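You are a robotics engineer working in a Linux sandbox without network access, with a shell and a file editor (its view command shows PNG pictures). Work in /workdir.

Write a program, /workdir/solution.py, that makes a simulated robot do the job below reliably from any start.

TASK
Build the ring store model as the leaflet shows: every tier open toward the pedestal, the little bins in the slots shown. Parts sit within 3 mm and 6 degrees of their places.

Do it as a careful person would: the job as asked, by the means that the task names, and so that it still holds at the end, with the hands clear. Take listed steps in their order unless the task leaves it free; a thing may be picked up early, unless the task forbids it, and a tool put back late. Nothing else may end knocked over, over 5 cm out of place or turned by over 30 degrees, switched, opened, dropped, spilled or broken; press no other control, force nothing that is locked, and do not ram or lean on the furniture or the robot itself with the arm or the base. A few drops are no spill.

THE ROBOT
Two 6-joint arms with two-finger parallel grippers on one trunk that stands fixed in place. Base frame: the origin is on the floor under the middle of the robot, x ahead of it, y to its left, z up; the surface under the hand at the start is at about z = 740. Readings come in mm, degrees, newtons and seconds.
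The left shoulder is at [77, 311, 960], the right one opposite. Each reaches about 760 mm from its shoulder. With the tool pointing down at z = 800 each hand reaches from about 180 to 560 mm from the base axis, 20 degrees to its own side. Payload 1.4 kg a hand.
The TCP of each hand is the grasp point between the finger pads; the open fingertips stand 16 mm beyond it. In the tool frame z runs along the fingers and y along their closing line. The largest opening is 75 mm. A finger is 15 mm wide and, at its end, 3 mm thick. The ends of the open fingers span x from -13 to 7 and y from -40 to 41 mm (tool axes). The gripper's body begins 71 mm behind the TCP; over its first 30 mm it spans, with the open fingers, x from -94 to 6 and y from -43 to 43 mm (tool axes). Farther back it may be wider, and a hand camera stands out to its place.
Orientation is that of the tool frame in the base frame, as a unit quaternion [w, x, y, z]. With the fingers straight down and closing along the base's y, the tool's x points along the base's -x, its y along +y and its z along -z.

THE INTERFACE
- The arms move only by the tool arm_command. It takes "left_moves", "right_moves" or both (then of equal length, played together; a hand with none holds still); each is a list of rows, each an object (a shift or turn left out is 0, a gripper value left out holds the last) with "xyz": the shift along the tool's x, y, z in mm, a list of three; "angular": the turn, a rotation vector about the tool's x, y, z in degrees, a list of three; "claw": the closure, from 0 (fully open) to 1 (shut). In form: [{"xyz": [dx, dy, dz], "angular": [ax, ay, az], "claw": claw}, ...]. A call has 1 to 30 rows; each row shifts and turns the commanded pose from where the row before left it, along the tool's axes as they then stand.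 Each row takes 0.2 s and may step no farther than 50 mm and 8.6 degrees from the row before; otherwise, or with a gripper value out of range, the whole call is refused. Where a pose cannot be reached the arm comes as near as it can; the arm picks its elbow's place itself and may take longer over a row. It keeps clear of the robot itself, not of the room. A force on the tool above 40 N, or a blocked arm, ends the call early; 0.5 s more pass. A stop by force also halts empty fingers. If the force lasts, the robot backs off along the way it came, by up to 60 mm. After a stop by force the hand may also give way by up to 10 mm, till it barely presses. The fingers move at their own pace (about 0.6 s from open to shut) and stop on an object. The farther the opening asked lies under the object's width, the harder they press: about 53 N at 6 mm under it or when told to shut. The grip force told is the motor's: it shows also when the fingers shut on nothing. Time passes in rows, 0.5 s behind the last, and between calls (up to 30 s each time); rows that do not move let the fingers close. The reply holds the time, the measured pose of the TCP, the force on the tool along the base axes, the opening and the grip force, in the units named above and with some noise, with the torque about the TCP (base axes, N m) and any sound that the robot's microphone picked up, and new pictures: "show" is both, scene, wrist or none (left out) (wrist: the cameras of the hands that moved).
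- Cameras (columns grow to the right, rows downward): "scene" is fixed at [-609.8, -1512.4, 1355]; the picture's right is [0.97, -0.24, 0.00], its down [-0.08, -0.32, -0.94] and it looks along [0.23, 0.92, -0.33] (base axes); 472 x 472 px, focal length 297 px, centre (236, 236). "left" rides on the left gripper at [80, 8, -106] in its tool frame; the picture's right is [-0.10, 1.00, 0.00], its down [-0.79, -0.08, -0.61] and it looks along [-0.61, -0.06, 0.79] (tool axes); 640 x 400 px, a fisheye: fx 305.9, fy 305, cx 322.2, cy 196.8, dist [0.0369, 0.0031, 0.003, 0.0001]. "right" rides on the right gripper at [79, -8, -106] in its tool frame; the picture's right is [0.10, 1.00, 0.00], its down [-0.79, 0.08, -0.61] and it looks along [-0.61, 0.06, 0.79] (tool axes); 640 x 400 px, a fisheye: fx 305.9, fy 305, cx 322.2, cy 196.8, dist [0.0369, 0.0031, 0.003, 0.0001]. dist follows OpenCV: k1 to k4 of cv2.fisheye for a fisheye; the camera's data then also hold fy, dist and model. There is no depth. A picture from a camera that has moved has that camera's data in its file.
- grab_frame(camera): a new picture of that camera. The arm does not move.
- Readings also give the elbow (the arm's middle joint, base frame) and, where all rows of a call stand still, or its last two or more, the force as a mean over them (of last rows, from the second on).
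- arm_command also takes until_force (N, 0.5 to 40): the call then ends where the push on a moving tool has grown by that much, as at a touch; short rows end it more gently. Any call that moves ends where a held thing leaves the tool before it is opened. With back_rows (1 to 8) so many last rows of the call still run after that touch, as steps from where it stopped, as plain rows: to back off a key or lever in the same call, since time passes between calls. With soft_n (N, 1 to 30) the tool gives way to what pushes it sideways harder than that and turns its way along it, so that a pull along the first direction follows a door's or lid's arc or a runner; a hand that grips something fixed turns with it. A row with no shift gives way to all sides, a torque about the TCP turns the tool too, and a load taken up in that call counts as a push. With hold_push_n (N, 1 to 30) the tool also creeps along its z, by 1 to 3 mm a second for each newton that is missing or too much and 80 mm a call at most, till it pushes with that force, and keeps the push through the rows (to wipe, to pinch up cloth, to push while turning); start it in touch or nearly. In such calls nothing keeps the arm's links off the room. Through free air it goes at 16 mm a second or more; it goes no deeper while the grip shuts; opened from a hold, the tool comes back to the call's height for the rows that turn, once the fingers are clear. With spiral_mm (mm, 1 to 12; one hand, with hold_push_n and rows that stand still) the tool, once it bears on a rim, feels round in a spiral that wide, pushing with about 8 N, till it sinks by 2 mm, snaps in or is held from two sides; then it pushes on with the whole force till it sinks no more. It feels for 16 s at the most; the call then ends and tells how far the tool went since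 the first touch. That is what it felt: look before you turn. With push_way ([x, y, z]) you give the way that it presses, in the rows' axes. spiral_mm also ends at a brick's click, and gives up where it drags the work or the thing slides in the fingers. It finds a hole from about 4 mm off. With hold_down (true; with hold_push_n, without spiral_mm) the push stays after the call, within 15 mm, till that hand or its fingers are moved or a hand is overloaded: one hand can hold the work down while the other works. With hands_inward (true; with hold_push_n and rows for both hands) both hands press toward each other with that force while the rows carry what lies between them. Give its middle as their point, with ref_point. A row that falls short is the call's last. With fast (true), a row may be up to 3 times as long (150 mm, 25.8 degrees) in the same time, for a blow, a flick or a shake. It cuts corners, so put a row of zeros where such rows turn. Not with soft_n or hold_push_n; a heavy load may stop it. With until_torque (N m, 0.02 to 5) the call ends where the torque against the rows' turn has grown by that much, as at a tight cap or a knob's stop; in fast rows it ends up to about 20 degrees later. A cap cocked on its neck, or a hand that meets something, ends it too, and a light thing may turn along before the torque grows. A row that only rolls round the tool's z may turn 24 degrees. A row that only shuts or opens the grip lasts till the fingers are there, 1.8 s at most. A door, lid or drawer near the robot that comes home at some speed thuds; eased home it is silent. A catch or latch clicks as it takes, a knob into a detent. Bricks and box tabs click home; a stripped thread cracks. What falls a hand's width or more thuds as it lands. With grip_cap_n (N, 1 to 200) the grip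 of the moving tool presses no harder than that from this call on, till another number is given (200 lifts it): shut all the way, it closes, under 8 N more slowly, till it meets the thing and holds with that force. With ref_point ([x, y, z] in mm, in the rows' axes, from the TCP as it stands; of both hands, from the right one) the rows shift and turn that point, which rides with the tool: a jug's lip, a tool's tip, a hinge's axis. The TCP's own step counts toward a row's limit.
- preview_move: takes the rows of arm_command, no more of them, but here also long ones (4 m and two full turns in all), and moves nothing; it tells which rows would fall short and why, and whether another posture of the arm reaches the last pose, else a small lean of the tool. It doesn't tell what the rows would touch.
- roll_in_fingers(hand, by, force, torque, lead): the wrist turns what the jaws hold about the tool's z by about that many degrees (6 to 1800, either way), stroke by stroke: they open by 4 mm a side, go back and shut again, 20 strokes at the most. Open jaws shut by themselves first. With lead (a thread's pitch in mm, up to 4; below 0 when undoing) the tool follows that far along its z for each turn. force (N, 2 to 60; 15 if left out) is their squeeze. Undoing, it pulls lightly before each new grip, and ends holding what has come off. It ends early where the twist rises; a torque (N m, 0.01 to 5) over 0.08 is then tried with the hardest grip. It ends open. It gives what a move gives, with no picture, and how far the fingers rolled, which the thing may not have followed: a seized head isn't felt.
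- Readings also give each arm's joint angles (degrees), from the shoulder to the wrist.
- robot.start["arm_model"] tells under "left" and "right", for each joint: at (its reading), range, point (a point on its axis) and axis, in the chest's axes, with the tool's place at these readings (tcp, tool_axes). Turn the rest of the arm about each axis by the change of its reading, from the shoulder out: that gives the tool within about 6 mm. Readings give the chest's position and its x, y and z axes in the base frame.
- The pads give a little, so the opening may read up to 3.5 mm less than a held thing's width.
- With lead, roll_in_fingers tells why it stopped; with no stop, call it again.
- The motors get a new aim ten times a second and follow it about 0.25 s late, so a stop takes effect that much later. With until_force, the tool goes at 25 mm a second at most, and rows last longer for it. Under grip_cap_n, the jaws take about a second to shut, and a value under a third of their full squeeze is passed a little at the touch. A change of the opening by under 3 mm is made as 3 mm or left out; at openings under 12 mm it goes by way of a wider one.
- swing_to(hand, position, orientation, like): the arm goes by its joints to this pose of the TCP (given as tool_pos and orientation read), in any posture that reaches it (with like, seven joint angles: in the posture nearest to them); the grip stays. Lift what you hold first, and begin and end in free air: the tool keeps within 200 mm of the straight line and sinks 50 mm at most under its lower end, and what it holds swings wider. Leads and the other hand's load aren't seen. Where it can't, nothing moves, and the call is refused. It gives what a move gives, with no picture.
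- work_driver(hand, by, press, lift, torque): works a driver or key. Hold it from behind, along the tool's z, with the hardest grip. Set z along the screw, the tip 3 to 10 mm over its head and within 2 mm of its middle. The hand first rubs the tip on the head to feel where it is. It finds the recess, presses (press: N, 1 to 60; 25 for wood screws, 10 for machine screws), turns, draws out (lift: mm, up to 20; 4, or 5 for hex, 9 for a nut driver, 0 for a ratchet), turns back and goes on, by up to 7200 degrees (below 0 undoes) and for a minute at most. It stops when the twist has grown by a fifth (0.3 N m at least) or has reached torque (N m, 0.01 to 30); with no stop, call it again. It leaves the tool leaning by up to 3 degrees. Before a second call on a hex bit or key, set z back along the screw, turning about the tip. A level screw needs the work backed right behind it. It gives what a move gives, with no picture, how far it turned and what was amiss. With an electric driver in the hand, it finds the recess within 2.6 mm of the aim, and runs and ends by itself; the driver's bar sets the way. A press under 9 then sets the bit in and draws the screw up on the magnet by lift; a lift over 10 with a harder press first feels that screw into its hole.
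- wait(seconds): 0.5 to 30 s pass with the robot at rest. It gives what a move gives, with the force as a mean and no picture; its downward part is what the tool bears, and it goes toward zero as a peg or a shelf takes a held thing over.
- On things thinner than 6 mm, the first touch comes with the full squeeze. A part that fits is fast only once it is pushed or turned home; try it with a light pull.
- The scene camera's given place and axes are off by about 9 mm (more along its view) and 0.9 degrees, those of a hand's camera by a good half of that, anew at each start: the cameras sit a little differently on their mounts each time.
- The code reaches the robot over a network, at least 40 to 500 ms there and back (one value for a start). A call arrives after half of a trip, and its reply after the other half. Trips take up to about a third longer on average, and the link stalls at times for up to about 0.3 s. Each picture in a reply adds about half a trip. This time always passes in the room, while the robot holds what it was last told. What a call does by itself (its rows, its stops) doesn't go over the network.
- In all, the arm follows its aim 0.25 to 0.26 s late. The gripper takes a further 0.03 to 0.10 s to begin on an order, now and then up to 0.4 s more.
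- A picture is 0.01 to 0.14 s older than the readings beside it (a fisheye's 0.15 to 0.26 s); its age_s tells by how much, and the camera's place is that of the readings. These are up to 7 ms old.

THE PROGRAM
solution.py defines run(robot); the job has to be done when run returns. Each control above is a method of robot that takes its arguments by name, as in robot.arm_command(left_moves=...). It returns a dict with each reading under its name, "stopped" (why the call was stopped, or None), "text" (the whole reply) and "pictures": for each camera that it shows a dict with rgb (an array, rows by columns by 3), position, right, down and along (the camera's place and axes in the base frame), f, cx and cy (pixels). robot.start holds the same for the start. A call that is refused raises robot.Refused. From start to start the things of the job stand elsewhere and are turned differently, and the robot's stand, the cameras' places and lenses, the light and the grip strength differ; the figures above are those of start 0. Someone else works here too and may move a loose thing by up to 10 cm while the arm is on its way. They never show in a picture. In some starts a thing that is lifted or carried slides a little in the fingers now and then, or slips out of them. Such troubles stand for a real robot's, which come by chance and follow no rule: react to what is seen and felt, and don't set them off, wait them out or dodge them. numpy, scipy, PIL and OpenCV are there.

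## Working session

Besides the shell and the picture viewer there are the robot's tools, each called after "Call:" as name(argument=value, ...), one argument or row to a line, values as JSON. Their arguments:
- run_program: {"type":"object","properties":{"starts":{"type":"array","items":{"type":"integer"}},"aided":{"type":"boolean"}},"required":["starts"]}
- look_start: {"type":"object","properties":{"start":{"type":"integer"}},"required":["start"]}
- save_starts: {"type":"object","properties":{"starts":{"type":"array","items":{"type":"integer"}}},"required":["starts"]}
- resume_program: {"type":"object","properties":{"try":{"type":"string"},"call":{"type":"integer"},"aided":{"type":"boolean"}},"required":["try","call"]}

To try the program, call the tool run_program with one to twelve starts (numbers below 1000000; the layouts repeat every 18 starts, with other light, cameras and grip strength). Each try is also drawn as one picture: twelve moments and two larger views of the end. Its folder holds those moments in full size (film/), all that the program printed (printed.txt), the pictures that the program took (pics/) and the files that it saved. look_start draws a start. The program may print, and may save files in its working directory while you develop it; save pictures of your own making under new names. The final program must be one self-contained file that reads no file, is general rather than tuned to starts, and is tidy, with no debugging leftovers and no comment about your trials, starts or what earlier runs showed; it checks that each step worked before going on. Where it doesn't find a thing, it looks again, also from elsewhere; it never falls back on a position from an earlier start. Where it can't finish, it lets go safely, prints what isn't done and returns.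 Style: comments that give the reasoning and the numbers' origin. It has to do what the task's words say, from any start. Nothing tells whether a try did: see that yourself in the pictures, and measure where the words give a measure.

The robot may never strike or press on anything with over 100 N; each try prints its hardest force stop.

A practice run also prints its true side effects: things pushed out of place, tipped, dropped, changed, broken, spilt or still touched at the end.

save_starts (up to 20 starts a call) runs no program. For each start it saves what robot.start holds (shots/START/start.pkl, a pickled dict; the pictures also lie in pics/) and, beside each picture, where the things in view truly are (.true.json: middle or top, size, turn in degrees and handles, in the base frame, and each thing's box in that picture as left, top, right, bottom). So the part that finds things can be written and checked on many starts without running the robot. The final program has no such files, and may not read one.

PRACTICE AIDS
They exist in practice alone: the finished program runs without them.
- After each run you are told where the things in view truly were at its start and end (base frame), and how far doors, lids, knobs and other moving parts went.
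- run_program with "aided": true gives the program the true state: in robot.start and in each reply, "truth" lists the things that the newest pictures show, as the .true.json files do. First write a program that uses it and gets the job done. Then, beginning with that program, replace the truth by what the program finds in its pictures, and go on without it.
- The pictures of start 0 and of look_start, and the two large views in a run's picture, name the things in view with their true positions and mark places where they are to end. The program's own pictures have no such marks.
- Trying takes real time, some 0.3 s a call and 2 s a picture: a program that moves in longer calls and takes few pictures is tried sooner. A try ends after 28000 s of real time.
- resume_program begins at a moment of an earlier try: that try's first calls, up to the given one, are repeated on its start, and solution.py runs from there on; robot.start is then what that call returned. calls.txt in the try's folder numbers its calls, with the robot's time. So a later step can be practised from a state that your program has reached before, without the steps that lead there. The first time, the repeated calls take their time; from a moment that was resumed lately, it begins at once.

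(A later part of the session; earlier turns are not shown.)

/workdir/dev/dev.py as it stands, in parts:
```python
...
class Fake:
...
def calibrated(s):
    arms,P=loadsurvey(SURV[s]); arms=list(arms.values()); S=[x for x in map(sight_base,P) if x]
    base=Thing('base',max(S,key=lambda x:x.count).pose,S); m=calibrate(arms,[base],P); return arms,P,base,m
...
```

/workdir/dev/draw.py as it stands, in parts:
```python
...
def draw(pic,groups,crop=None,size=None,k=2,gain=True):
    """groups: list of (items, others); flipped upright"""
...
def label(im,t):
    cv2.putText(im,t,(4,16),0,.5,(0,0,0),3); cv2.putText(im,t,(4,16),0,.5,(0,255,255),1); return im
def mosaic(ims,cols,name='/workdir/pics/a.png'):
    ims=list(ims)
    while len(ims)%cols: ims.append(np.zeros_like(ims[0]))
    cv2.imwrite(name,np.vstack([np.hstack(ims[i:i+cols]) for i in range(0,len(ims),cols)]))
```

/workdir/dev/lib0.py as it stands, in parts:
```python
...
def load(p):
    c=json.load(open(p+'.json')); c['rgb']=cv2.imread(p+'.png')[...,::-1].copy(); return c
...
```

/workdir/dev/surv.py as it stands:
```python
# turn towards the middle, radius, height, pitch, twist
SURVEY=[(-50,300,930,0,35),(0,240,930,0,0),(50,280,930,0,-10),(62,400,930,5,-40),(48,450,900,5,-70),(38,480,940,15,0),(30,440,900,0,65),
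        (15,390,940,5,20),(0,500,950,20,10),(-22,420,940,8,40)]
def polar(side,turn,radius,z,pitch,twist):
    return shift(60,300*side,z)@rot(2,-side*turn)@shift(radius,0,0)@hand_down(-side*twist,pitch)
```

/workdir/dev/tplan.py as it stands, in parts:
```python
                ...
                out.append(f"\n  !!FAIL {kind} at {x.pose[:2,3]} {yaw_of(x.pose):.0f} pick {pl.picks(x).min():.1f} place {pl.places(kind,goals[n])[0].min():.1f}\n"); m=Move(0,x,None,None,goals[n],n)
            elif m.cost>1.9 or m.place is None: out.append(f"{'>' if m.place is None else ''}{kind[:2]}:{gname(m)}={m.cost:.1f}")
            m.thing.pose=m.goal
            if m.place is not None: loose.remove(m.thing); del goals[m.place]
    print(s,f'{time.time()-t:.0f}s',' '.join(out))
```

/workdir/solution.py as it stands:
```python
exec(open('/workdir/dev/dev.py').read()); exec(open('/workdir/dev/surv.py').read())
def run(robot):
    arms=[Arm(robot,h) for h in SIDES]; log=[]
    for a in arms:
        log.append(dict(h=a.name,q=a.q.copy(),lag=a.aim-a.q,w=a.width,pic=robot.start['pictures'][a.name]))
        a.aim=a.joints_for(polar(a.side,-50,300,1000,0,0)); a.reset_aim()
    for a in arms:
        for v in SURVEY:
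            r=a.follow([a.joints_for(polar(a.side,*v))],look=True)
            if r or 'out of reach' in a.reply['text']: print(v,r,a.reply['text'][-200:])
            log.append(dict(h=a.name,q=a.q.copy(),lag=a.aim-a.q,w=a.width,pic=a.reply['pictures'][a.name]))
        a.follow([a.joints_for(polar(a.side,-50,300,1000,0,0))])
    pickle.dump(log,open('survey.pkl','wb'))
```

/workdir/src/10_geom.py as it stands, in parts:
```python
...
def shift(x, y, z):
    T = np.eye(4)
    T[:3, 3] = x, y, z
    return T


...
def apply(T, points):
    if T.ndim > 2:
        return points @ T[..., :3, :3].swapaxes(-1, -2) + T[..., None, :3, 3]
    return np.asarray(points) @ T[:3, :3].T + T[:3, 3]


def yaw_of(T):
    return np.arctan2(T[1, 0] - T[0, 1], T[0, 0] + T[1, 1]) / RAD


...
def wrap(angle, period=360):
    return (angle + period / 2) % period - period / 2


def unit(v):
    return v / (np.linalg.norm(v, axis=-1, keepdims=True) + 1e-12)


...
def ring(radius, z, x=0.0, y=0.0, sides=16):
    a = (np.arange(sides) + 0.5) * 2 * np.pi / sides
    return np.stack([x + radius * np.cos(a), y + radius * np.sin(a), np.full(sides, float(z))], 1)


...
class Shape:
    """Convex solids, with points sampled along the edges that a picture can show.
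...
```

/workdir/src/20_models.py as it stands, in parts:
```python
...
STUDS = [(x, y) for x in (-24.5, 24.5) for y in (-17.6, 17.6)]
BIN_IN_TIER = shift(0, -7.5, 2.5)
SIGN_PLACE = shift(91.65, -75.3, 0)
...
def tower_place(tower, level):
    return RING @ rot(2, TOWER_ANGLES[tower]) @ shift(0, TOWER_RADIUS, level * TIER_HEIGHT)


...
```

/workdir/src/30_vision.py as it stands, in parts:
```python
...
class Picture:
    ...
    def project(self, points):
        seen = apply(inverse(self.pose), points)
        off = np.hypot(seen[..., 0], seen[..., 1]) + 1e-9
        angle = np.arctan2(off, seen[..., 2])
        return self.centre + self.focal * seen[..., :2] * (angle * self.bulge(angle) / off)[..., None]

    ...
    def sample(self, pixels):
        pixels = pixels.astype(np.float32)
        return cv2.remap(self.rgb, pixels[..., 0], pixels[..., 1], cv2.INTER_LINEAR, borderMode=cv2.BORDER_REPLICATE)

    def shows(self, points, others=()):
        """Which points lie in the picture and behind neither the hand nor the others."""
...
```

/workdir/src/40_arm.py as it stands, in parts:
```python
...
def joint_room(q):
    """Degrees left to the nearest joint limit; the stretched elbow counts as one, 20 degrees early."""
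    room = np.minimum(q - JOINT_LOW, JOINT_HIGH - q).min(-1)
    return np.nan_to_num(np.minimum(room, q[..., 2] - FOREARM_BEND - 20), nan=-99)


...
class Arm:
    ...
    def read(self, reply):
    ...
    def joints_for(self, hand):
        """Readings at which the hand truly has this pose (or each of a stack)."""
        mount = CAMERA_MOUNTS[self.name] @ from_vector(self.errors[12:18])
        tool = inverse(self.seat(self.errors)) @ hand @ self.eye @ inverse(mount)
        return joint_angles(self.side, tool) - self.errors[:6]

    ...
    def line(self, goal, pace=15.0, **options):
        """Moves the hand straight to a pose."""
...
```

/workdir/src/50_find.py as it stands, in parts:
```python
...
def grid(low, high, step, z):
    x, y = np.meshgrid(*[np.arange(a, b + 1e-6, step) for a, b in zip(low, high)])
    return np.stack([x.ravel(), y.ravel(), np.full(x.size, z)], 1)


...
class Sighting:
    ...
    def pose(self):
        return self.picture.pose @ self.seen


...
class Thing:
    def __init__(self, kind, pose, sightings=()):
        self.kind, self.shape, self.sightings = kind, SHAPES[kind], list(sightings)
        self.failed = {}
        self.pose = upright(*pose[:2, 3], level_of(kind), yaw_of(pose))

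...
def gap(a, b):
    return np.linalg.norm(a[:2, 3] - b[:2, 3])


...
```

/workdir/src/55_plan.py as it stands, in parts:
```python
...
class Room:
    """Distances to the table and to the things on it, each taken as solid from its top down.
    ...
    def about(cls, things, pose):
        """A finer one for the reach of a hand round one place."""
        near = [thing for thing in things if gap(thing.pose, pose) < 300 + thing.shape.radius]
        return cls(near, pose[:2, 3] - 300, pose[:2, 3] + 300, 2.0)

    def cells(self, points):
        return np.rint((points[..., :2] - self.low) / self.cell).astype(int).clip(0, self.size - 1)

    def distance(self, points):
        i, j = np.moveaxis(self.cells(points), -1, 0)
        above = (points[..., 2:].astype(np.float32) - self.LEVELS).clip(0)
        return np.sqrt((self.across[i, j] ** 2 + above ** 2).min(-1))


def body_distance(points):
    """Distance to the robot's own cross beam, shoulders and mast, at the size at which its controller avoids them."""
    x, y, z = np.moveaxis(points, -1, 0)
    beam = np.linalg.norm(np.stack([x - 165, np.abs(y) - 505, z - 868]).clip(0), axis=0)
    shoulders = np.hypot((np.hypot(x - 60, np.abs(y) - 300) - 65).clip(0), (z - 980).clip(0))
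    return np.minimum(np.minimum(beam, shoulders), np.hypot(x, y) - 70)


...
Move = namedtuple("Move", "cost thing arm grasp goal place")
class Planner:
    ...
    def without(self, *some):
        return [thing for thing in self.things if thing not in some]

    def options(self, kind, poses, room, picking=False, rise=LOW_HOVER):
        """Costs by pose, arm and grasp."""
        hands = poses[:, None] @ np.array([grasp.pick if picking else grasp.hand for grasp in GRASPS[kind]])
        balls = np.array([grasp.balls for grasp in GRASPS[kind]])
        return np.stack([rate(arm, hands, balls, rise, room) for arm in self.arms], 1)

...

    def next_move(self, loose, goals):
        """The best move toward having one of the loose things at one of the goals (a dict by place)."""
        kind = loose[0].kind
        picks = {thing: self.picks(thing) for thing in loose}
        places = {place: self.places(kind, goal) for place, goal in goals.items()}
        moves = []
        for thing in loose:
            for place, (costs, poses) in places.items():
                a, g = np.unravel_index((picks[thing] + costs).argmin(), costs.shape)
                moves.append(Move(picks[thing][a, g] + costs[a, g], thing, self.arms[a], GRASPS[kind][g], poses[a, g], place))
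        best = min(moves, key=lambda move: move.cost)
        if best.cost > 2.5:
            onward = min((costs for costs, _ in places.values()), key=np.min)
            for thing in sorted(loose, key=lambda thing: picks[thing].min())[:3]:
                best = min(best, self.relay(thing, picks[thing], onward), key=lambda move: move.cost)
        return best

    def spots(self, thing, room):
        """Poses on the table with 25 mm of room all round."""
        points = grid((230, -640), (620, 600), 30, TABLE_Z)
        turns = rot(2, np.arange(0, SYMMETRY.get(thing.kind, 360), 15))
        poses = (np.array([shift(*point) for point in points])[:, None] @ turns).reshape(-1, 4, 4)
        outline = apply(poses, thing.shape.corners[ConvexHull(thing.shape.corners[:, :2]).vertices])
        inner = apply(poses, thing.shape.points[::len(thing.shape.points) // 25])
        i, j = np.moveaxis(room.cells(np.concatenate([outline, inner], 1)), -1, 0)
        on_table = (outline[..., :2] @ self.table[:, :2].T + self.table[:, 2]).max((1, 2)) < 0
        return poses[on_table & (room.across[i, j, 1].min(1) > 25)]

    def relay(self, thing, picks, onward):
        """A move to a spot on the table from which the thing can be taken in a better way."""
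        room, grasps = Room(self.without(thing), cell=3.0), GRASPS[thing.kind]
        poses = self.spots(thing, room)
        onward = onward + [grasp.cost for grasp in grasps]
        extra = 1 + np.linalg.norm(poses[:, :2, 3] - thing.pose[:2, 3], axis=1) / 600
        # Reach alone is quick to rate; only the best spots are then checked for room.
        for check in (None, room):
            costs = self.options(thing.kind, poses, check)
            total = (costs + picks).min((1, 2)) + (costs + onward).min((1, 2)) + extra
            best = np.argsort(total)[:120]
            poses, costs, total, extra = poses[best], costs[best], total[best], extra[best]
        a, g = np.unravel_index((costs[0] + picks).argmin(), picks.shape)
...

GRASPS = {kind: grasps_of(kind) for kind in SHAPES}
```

View /workdir/pics/a.png

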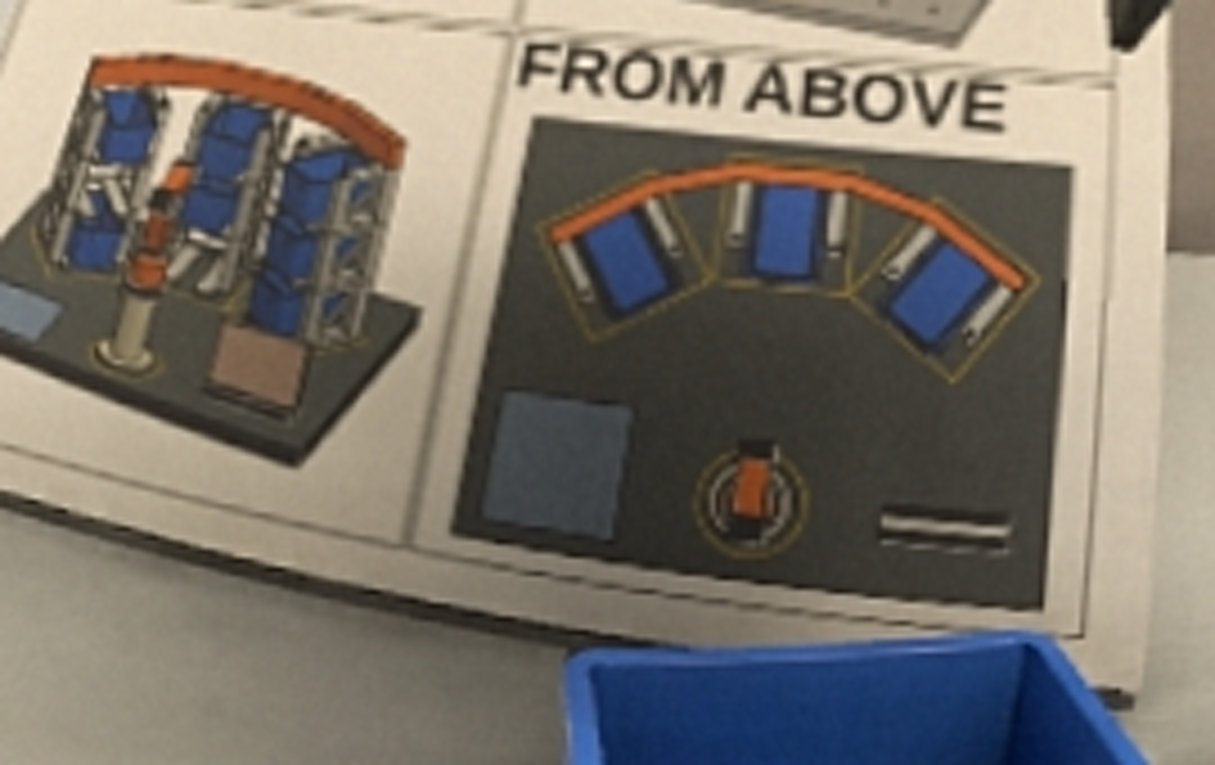

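```bash
cd /workdir && cat > dev/rect.py <<'E'
exec(open('/workdir/dev/dev.py').read())
f='runs/005_start3/pics/003_right.png'
j=json.load(open(f[:-3]+'json')); im=cv2.imread(f)
K=np.array([[j['f'],0,j['cx']],[0,j['fy'],j['cy']],[0,0,1]]);D=np.array(j['dist'])
c=np.array([[534,119],[1073,168],[1042,607],[451,531]],float)
px=(c+.5)/4.5-.5+[150,230]; px=np.array([639,399])-px
n=cv2.fisheye.undistortPoints(px[None],K,D)[0]
H=cv2.getPerspectiveTransform(np.float32([[-140,110],[140,110],[140,-110],[-140,-110]]),np.float32(n))
k=4
xs,ys=np.meshgrid(np.arange(-150,150,1/k),np.arange(120,-120,-1/k))
p=cv2.perspectiveTransform(np.dstack([xs,ys]).reshape(1,-1,2),H)
u=cv2.fisheye.distortPoints(p,K,D).reshape(*xs.shape,2).astype(np.float32)
r=cv2.remap(im,u[...,0],u[...,1],cv2.INTER_CUBIC); r=np.clip(r*1.5,0,255).astype(np.uint8)
def pl(P,col):
    q=np.stack([(P[:,0]+150)*k,(120-P[:,1])*k],1); cv2.polylines(r,[np.int32(q*16)],True,col,1,cv2.LINE_AA,4)
for t in range(3):
    T=tower_place(t,0)
    pl(apply(T,[[-33.1,-39.7,0],[33.1,-39.7,0],[33.1,26.5,0],[-33.1,26.5,0]]),(0,0,255))
    pl(apply(T@shift(0,-9,0),[[-18.6,-28,0],[18.6,-28,0],[18.6,28,0],[-18.6,28,0]]),(0,255,0))
    for x,y in STUDS: pl(apply(T,ring(2,0,x,y)),(255,0,255))
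pl(apply(RING,ring(25.2,0)),(0,0,255)); pl(apply(SIGN_PLACE,[[-29.6,-8.9,0],[29.6,-8.9,0],[29.6,8.9,0],[-29.6,8.9,0]]),(0,255,0))
cv2.imwrite('pics/a.png',r)
E
python dev/rect.py
```

```text
(no output)
```

View /workdir/pics/a.png

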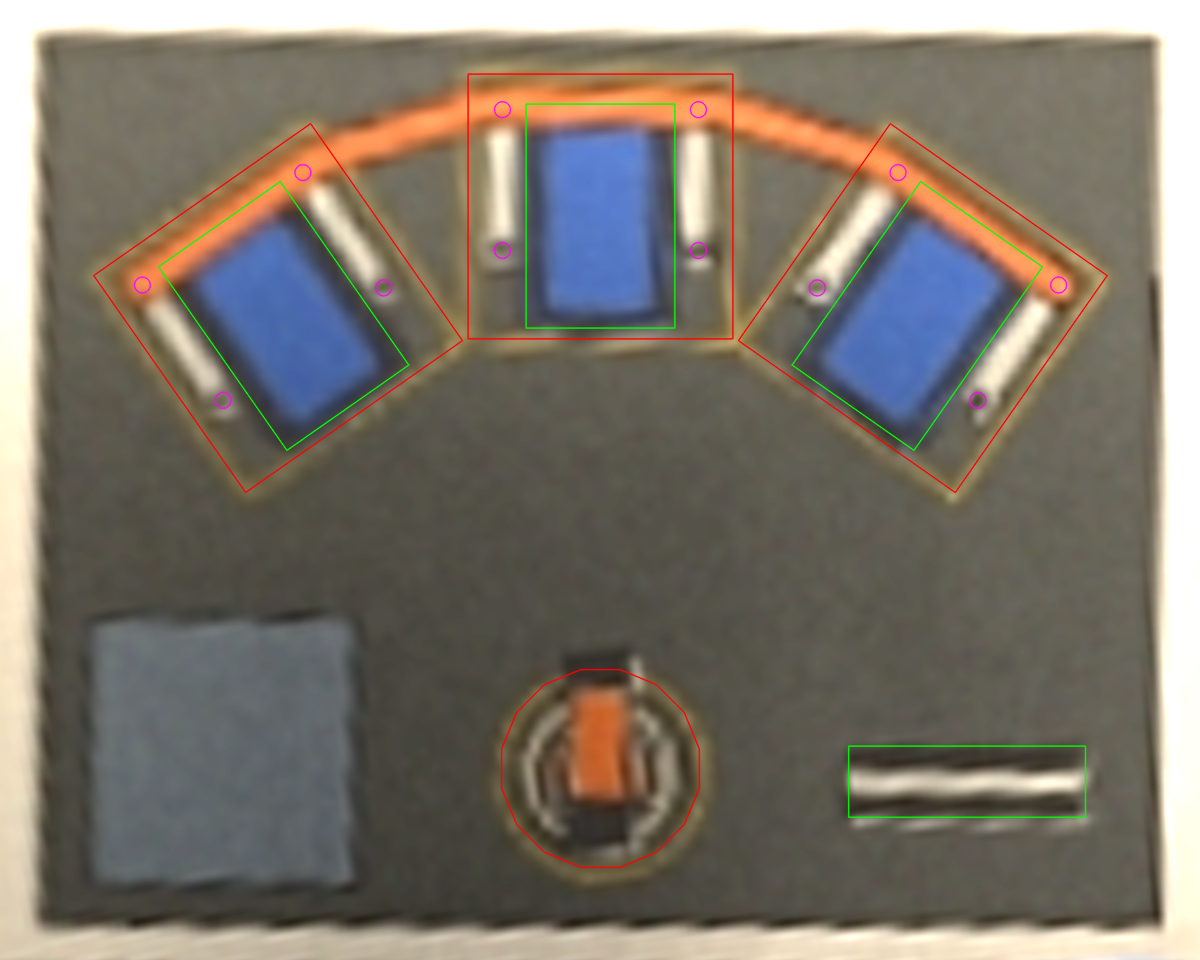

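```bash
cd /workdir && sed -i 's/BIN_IN_TIER = shift(0, -7.5, 2.5)/BIN_IN_TIER = shift(0, -9, 2.5)/' src/20_models.py && cat > dev/why.py <<'E'
exec(open('/workdir/dev/dev.py').read())
def gn(g):
    H=g.hand; return f"w{g.width}y{wrap(yaw_of(H@rot(1,180))):.0f}p{np.arcsin(-H[2,0])/RAD:.0f}{'' if np.allclose(H,g.pick) else 'S'} at {H[:3,3].round()}"
def why(arms,things,x,n=8):
    room=Room.about([t for t in things if t is not x],x.pose); out=[]
    for a in arms:
        for g in GRASPS[x.kind]:
            H=x.pose@g.pick; q=a.joints_for(H); s=min(joint_room(q),joint_room(a.joints_for(shift(0,0,LOW_HOVER)@H)))
            if s<-50: continue
            p=apply(H,g.balls[:,:3]); r=(room.distance(p)-g.balls[:,3])/g.balls[:,4]; b=(body_distance(p)-g.balls[:,3])/5
            out.append((min(s,r.min()*2,b.min()*2),a.name,gn(g),f'slack {s:.0f} room {r.min():.1f} {g.balls[r.argmin(),:3].round()} body {b.min():.1f} {g.balls[b.argmin(),:3].round()}',q.round()))
    for o in sorted(out,key=lambda o:-o[0])[:n]: print(*o[1:])
    print([(t.kind,t.pose[:2,3].round(),round(yaw_of(t.pose))) for t in things if gap(t.pose,x.pose)<150+t.shape.radius and t is not x])
if __name__=='__main__':
  st=pickle.load(open('/workdir/shots/0/start.pkl','rb')); arms=[Arm(Fake(st),h) for h in SIDES]
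  for s,p,kinds in ((2,(228,-249),('tier',)),(11,(698,-272),('bin',)),(12,(744,240),('tier',))):
    things=[Thing(k,T) for k,T in pickle.load(open(f'/workdir/dev/lay{s}.pkl','rb'))]
    x=min(things,key=lambda t:np.hypot(*(t.pose[:2,3]-p))); things=[t for t in things if t is x or t.kind!=x.kind]
    print('==',s); why(arms,things,x)
E
python dev/why.py
```

```text
== 2
right w44y0p-20 at [24.  0. 37.] slack 36 room 5.7 [-86.  46. -70.] body 8.3 [  85.   -8. -113.] [ 10.  32. 122.  45.  87.   9.]
right w44y0p-20 at [-25.   0.  37.] slack 40 room 5.7 [-86.  46. -70.] body 4.4 [  85.   -8. -113.] [ 12.  25. 135.  39.  86.  11.]
right w44y0p-10 at [23.  0. 36.] slack 43 room 8.1 [-86.  16. -70.] body 3.8 [  85.   -8. -113.] [ 11.  23. 132.  35.  88.  11.]
right w44y0p-30 at [-24.   0.  37.] slack 33 room 3.2 [-86.  46. -70.] body 5.5 [  3. -32.  14.] [ 11.  35. 126.  48.  85.  10.]
right w44y0p-30 at [25.  0. 37.] slack 27 room 3.0 [-86.  46. -70.] body 12.9 [  85.   -8. -113.] [  9.  42. 113.  55.  85.   8.]
right w44y0p-10 at [-26.   0.  36.] slack 31 room 8.2 [-86.  46. -70.] body 0.5 [  85.   -8. -113.] [ 13.  16. 144.  30.  88.  13.]
left w58y-90p50 at [-0. 23. 35.] slack 63 room 2.9 [  85.   -8. -113.] body 0.4 [-58. -46. -70.] [ 68.  49.  97. -14.  74. -14.]
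right w58y90p-30 at [-0. -6. 40.] slack 38 room 3.8 [-86. -46. -70.] body 0.4 [ -3.  46. -70.] [ 45.  28. 137.  37. 111. -41.]
[('base', array([ 419., -163.]), -179), ('leaflet', array([ 620., -194.]), 4), ('bin', array([ 318., -373.]), 126), ('bin', array([ 234., -385.]), 29)]
== 11
right w37y-90p50S at [-0.  7. 27.] slack 24 room 0.1 [  85.   -8. -113.] body 76.2 [  85.    8. -113.] [ -3.  68.  59.   9.  64. -24.]
right w37y-90p45S at [-0.  6. 27.] slack 14 room -0.2 [  85.   -8. -113.] body 76.5 [  85.    8. -113.] [ -2.  71.  49.  20.  67. -25.]
right w56y-180p50 at [ 7. -0. 27.] slack 13 room -0.4 [  85.   -8. -113.] body 77.6 [  85.   -8. -113.] [  9.  73.  48.  20. 123.  33.]
right w56y-180p45 at [ 6. -0. 27.] slack -1 room 1.4 [  85.   -8. -113.] body 77.8 [  85.   -8. -113.] [  8.  78.  35.  32. 120.  35.]
right w37y-90p40S at [-0.  6. 28.] slack -4 room 0.1 [  85.   -8. -113.] body 76.9 [  85.    8. -113.] [ -1.  78.  33.  34.  70. -26.]
right w56y0p-30 at [ 0.  0. 32.] slack -19 room 2.7 [-86.  46. -70.] body 78.6 [ -44.    0. -170.] [  11.   77.   40.   42.  111. -137.]
[('base', array([ 488., -112.]), 80), ('leaflet', array([ 782., -132.]), 6), ('sign', array([ 602., -360.]), 74)]
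== 12
left w58y90p50 at [ -0. -23.  35.] slack 15 room 0.3 [  85.    8. -113.] body 79.3 [  85.   -8. -113.] [ 3. 72. 50.  9. 81. -8.]
left w58y90p50 at [-0. -4. 31.] slack -2 room -0.1 [  85.   -8. -113.] body 82.8 [  85.   -8. -113.] [ 3. 80. 33. 17. 81. -7.]
left w58y90p45 at [ -0. -22.  35.] slack -3 room 2.1 [  85.    8. -113.] body 79.6 [  85.   -8. -113.] [ 3. 78. 34. 23. 82. -8.]
[('leaflet', array([685., -75.]), -4), ('beam', array([590., 242.]), -93)]
```

```bash
cd /workdir && python - <<'E'
import re
s=open('src/55_plan.py').read()
a=s.index('    def next_move'); b=s.index('GRASPS = {kind')
new='''    def next_move(self, loose, goals):
        """The best move toward having one of the loose things at one of the goals (a dict by place)."""
        kind = loose[0].kind
        picks = {thing: self.picks(thing) for thing in loose}
        places = {place: self.places(kind, goal) for place, goal in goals.items()}
        moves = []
        for thing in loose:
            for place, (costs, poses) in places.items():
                a, g = np.unravel_index((picks[thing] + costs).argmin(), costs.shape)
                moves.append(Move(picks[thing][a, g] + costs[a, g], thing, self.arms[a], GRASPS[kind][g], poses[a, g], place))
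        best = min(moves, key=lambda move: move.cost)
        if best.cost > 2.5:
            onward = min((costs for costs, _ in places.values()), key=np.min)
            easiest = sorted(loose, key=lambda thing: picks[thing].min())[:3]
            best = min([best] + [self.relay(thing, picks[thing], onward) for thing in easiest], key=lambda move: move.cost)
        if best.cost == np.inf:
            best = min([best] + [move for thing in loose for move in self.clearing(thing)], key=lambda move: move.cost)
        return best

    def clearing(self, thing):
        """Moves that take a loose neighbour out of the hand's way to the thing."""
        for other in self.without(thing):
            if other.loose and gap(other.pose, thing.pose) < 170 + other.shape.radius and self.picks(thing, other).min() < np.inf:
                yield self.relay(other, self.picks(other), 0, thing)

    def spots(self, thing, room):
        """Poses on the table with 25 mm of room all round."""
        points = grid((230, -640), (620, 600), 30, TABLE_Z)
        turns = rot(2, np.arange(0, SYMMETRY.get(thing.kind, 360), 15))
        poses = (np.array([shift(*point) for point in points])[:, None] @ turns).reshape(-1, 4, 4)
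        outline = apply(poses, thing.shape.corners[ConvexHull(thing.shape.corners[:, :2]).vertices])
        inner = apply(poses, thing.shape.points[::len(thing.shape.points) // 25])
        i, j = np.moveaxis(room.cells(np.concatenate([outline, inner], 1)), -1, 0)
        on_table = (outline[..., :2] @ self.table[:, :2].T + self.table[:, 2]).max((1, 2)) < 0
        return poses[on_table & (room.across[i, j, 1].min(1) > 25)]

    def relay(self, thing, picks, onward, shunned=None):
        """A move to a spot on the table from which the thing can be taken in a better way."""
        room, grasps = Room(self.without(thing), cell=3.0), GRASPS[thing.kind]
        poses = self.spots(thing, room)
        if shunned:
            poses = poses[np.linalg.norm(poses[:, :2, 3] - shunned.pose[:2, 3], axis=1) > 200 + thing.shape.radius]
        onward = onward + np.array([grasp.cost for grasp in grasps])
        extra = 1 + np.linalg.norm(poses[:, :2, 3] - thing.pose[:2, 3], axis=1) / 600
        # Reach alone is quick to rate; only the best spots are then checked for room.
        for check in (None, room):
            costs = self.options(thing.kind, poses, check)
            # Where no spot serves at once, one that can be taken in many ways leads on to another.
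            variety = 12 - 4 * np.isfinite(costs).mean((1, 2))
            total = (costs + picks).min((1, 2)) + np.minimum((costs + onward).min((1, 2)), variety) + extra
            best = np.argsort(total)[:120]
            poses, costs, total, extra = poses[best], costs[best], total[best], extra[best]
        a, g = np.unravel_index((costs[0] + picks).argmin(), picks.shape)
        return Move(total[0], thing, self.arms[a], grasps[g], poses[0], None)


'''
s=s[:a]+new+s[b:]
open('src/55_plan.py','w').write(s)
s=open('src/50_find.py').read()
s=s.replace("        self.failed = {}\n","        self.failed, self.loose = {}, kind not in (\"base\", \"leaflet\")\n")
open('src/50_find.py','w').write(s)
s=open('dev/tplan.py').read()
s=s.replace("loose.remove(m.thing); del","loose.remove(m.thing); m.thing.loose=False; del").replace("{kind[:2]}:{gname","{m.thing.kind[:2]}:{gname")
open('dev/tplan.py','w').write(s)
E
python dev/tplan.py 2 11 & python dev/tplan.py 12 0; wait
```

```text
12 8s >be:Lw9y-163p-10=2.8 ti:Lw58y90p50=2.2
0 13s >ti:Lw58y-90p10=1.3 >ti:Lw58y-90p10=1.4 >ti:Lw58y-90p40=2.4 >bi:Rw19y-90p10=2.0 >fi:Rw18y-90p10=1.1
2 11s >ti:Lw58y-90p10=1.3 
  !!FAIL tier at [ 228.67 -249.05] -0 pick inf place 0.0
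 >be:Lw9y-180p-20=3.8
11 17s >ti:Lw58y90p10=1.2 >ti:Lw58y90p45=2.2 bi:Rw37y-90p45So=3.3 bi:Rw37y-90p40So=3.3 >si:Rw59y-90p25=1.3 bi:Rw37y-90p45So=3.5 >be:Lw9y35p45S=8.2 fi:Rw18y-90p40=2.2
```

```bash
cd /workdir && cat runs/018_start3/solution.py; cat runs/018_start3/calls.txt | head -12 | cut -c1-200; cat runs/017_start3/printed.txt | cut -c1-220 | head -30
```

```text
exec(open('/workdir/dev/ph.py').read())
def run(robot):
    a=arm3(robot,'right'); l=arm3(robot,'left')
    joint(l,shift(280,400,980)@hand_down(0,10))
    T=upright(441,-361,740,70-180)
    tip=lambda x:shift(x,0,-16)
    tests=[('inner30',shift(0,3,14)@hand_down(90,30)@tip(1),6,40),('inner0',shift(0,-5,14)@hand_down(90,0)@tip(1),6,40),('innerL',shift(0,0,16)@hand_down(180,20)@tip(1),22,60),
           ('front',shift(0,-24,14)@hand_down(90,38)@tip(1),55,0),('long',shift(0,0,23)@hand_down(180,20)@tip(1),72,0)]
    for name,G,w0,w1 in tests:
        if joint_room(a.joints_for(T@G))<5: T=T@rot(2,180)
        joint(a,shift(0,0,120)@T@G,opening=w0); a.reset_aim()
        a.run_in(shift(0,0,35)@T@G,40,look=True); T,F=locate(a,'bin',T,span=10); IMS.pop(); print(name,to_vector(T),F.score)
        T=upright(*T[:3,3],yaw_of(T))
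        a.run_in(T@G,30); say(a,'down',T@G)
        a.command([a.aim],opening=w1); say(a,'grip')
        a.line(shift(0,0,40)@T@G,10,look=True); say(a,'up'); H,F=held(a,'bin',inverse(G)); print(' held',to_vector(G@H),F.score)
        IMS.append(label(draw(a.picture(),[([(SHAPES['bin'],a.hand@H)],())],'1.6',400),name))
        a.line(shift(0,80,150)@T@G@rot(2,20),40); a.line(shift(0,0,40)@T@G,40,look=True); H,F=held(a,'bin',H); print(' held',to_vector(G@H),F.score,a.width)
        a.run_in(shift(0,0,-1)@T@inverse(H),25); a.command([a.aim],opening=w0); a.line(shift(0,0,50)@T@G,10,look=True)
        T2,F=locate(a,'bin',T); print(' after',to_vector(inverse(T)@T2)); T=upright(*T2[:3,3],yaw_of(T2)); a.line(shift(0,0,120)@T@G,30)
    done()
1 4.0 s arm_command
2 7.4 s arm_command
3 8.5 s swing_to
4 12.9 s arm_command
5 16.2 s arm_command
6 22.2 s arm_command
7 25.5 s arm_command
8 29.2 s arm_command
9 33.0 s arm_command
10 36.2 s arm_command
11 38.1 s arm_command
12 41.9 s arm_command
    [-2.94 -0.43 -0.47] [-2.56 -0.32  7.4 ] [ 0.39  1.38  0.31 -0.8   0.62  0.49]
    [1.48 1.22 0.69] [1.69 1.06 8.93] [ 0.45  1.09  1.05 -1.16  0.72  0.5 ]
    [ 0.9  -0.92 -0.89] [ 0.7  -0.75  7.21] [ 0.36  0.98  1.06 -1.    0.74  0.52]
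(0, 0) [ 0.7  -0.75  7.21] -> [-1.03 -1.69  6.93 -0.13  0.35 -0.14] [-1.9  2.7 -0.7] stopped in row 1 ( 55.5
    [-0.92  0.37  0.58] [ 1.38 -0.97  8.5 ] [ 0.39  1.21  0.74 -0.9   0.63  0.45]
    [ 0.22 -1.81 -0.47] [ 2.6  -1.09  8.29] [ 0.28  0.95  1.16 -1.4   0.7   0.35]
    [-0.88  1.45  0.36] [0.93 0.61 7.68] [ 0.42  1.34  0.45 -0.78  0.75  0.5 ]
(2, 0) [0.93 0.61 7.68] -> [-0.19  0.21  0.92  0.24  0.45  0.02] [ 1.6 -0.5  0.2] stopped in row 12  76.2
    [ 0.41 -0.79 -0.72] [-1.53 -1.86  7.4 ] [ 0.34  1.36  0.25 -0.5   0.74  0.64]
    [ 0.18  0.32 -0.34] [-1.8   0.55  7.93] [ 0.37  1.07  0.74 -0.86  0.8   0.65]
    [ 0.06  1.13 -0.09] [-1.82  0.83  8.17] [ 0.44  1.07  0.7  -0.68  0.78  0.75]
(-2, 0) [-1.82  0.83  8.17] -> [-2.14  0.36  5.6   0.23 -0.08 -0.07] [-1.  -0.3  2.1] stopped in row 11  97.2
    [ 0.11 -0.41  1.63] [ 0.39  0.71 10.01] [ 0.4   1.13  0.97 -1.11  0.72  0.68]
    [ 0.34 -0.45 -0.9 ] [0.34 1.83 7.18] [ 0.38  0.98  1.08 -1.1   0.83  0.73]
    [-0.2   0.34  0.64] [-0.27  2.5   8.23] [ 0.34  1.21  0.75 -0.87  0.57  0.61]
(0, 2) [-0.27  2.5   8.23] -> [ 0.34  0.49  0.78 -0.13 -0.06 -0.32] [-0.9  0.3  2. ] stopped in row 12  117.8
    [-0.39  0.05 -0.55] [-0.82 -2.16  7.39] [ 0.37  1.19  0.66 -0.81  0.61  0.6 ]
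    [-0.94  1.51 -0.45] [-0.2  -0.91  7.5 ] [ 0.55  1.15  0.63 -0.74  0.77  0.75]
    [ 0.42 -0.7   1.16] [-0.01 -2.77  9.14] [ 0.5   1.45  0.33 -0.55  0.83  0.74]
(0, -2) [-0.01 -2.77  9.14] -> [-1.43 -1.69  5.37  0.25  0.42  0.3 ] [-3.4  2.6 -0.9] stopped in row 11  138.2
    [ 0.75 -1.   -1.82] [ 3.51 -1.65  6.13] [ 0.37  1.1   0.57 -0.59  0.7   0.68]
    [-0.   -1.01  1.62] [ 2.96 -0.48  9.72] [ 0.28  1.24  0.7  -0.98  0.6   0.46]
    [ 0.12  0.94 -0.69] [3.15 0.44 7.17] [ 0.36  1.25  0.5  -0.63  0.68  0.44]
(3, 0) [3.15 0.44 7.17] -> [ 2.09 -0.23  8.34 -0.21  0.15  0.02] [-1.2  0.1 -0.4] stopped in row 1 ( 154.9
    [ 0.3  -1.35 -1.28] [-2.91 -1.13  6.81] [ 0.21  1.01  0.68 -0.76  0.5   0.37]
    [-0.17  1.29  0.02] [-2.88  1.01  8.26] [ 0.32  0.93  0.82 -0.76  0.6   0.62]
    [-0.7   0.49  0.77] [-3.38 -0.23  8.5 ] [ 0.46  0.95  1.01 -1.06  0.86  0.77]
(-3, 0) [-3.38 -0.23  8.5 ] -> [-3.37 -0.57  5.63  0.21 -0.05  0.27] [-3.8  2.9  0.4] stopped in row 11  175.3
    [ 0.26 -0.84  1.07] [0.74 0.41 8.88] [ 0.35  1.28  0.59 -0.87  0.67  0.39]
    [ 0.81 -0.6  -0.64] [0.39 2.54 7.44] [ 0.27  1.13  0.73 -0.81  0.68  0.6 ]
```

```bash
cd /workdir && cat > dev/stick.py <<'E'
exec(open('/workdir/dev/dev.py').read())
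ims=[];sg=[]
for s in (2,11,4):
    arms,P,base,m=calibrated(s)
    x0,x1,y0,y1=STICKER; k=4
    xs,ys=np.meshgrid(np.arange(-135,-55,1/k),np.arange(-26,-106,-1/k)); pts=np.dstack([xs,ys,0*xs+.4])
    c=apply(base.pose,[[-94,-67,0],[x0,y0,0],[x1,y1,0],[x0,y1,0],[x1,y0,0]])
    S=sorted([x for x in base.sightings if x.picture.shows(c).all()],key=lambda x:np.linalg.norm(x.picture.pose[:3,3]-c[0]))
    for x in (S+S)[:2]:
        im=x.picture.sample(x.picture.project(apply(x.pose,pts.reshape(-1,3))).reshape(*xs.shape,2))[...,::-1]
        im=np.uint8(np.clip(im*240/np.percentile(im,98),0,255)).copy()
        for v in range(-130,-55,10): cv2.line(im,((v+135)*k,0),((v+135)*k,6),(0,0,255))
        for v in range(-100,-25,10): cv2.line(im,(0,(-26-v)*k),(6,(-26-v)*k),(0,0,255))
        ims.append(label(im,f'{s} {len(S)}'))
    th=[Thing(k,T) for k,T in pickle.load(open(f'/workdir/dev/lay{s}.pkl','rb'))]; G=base.pose@inverse(th[0].pose); T=G@[t for t in th if t.kind=='sign'][0].pose
    for side in (1,-1):
        V=[(side*unit(apply(inverse(T),p.pose[:3,3]))[1],n) for n,p in enumerate(P) if p.shows(apply(T,[[0,0,30.]]))[0]]
        sg.append(label(draw(P[max(V)[1]],[([(SHAPES['sign'],T)],[(Shape([box(-90,90,-90,90,-9,90)],spacing=99),T)])],'1.4',320),f'{s} side {side} {max(V)[0]:.2f}'))
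mosaic(ims+sg,4)
E
python dev/stick.py
```

```text
(no output)
```

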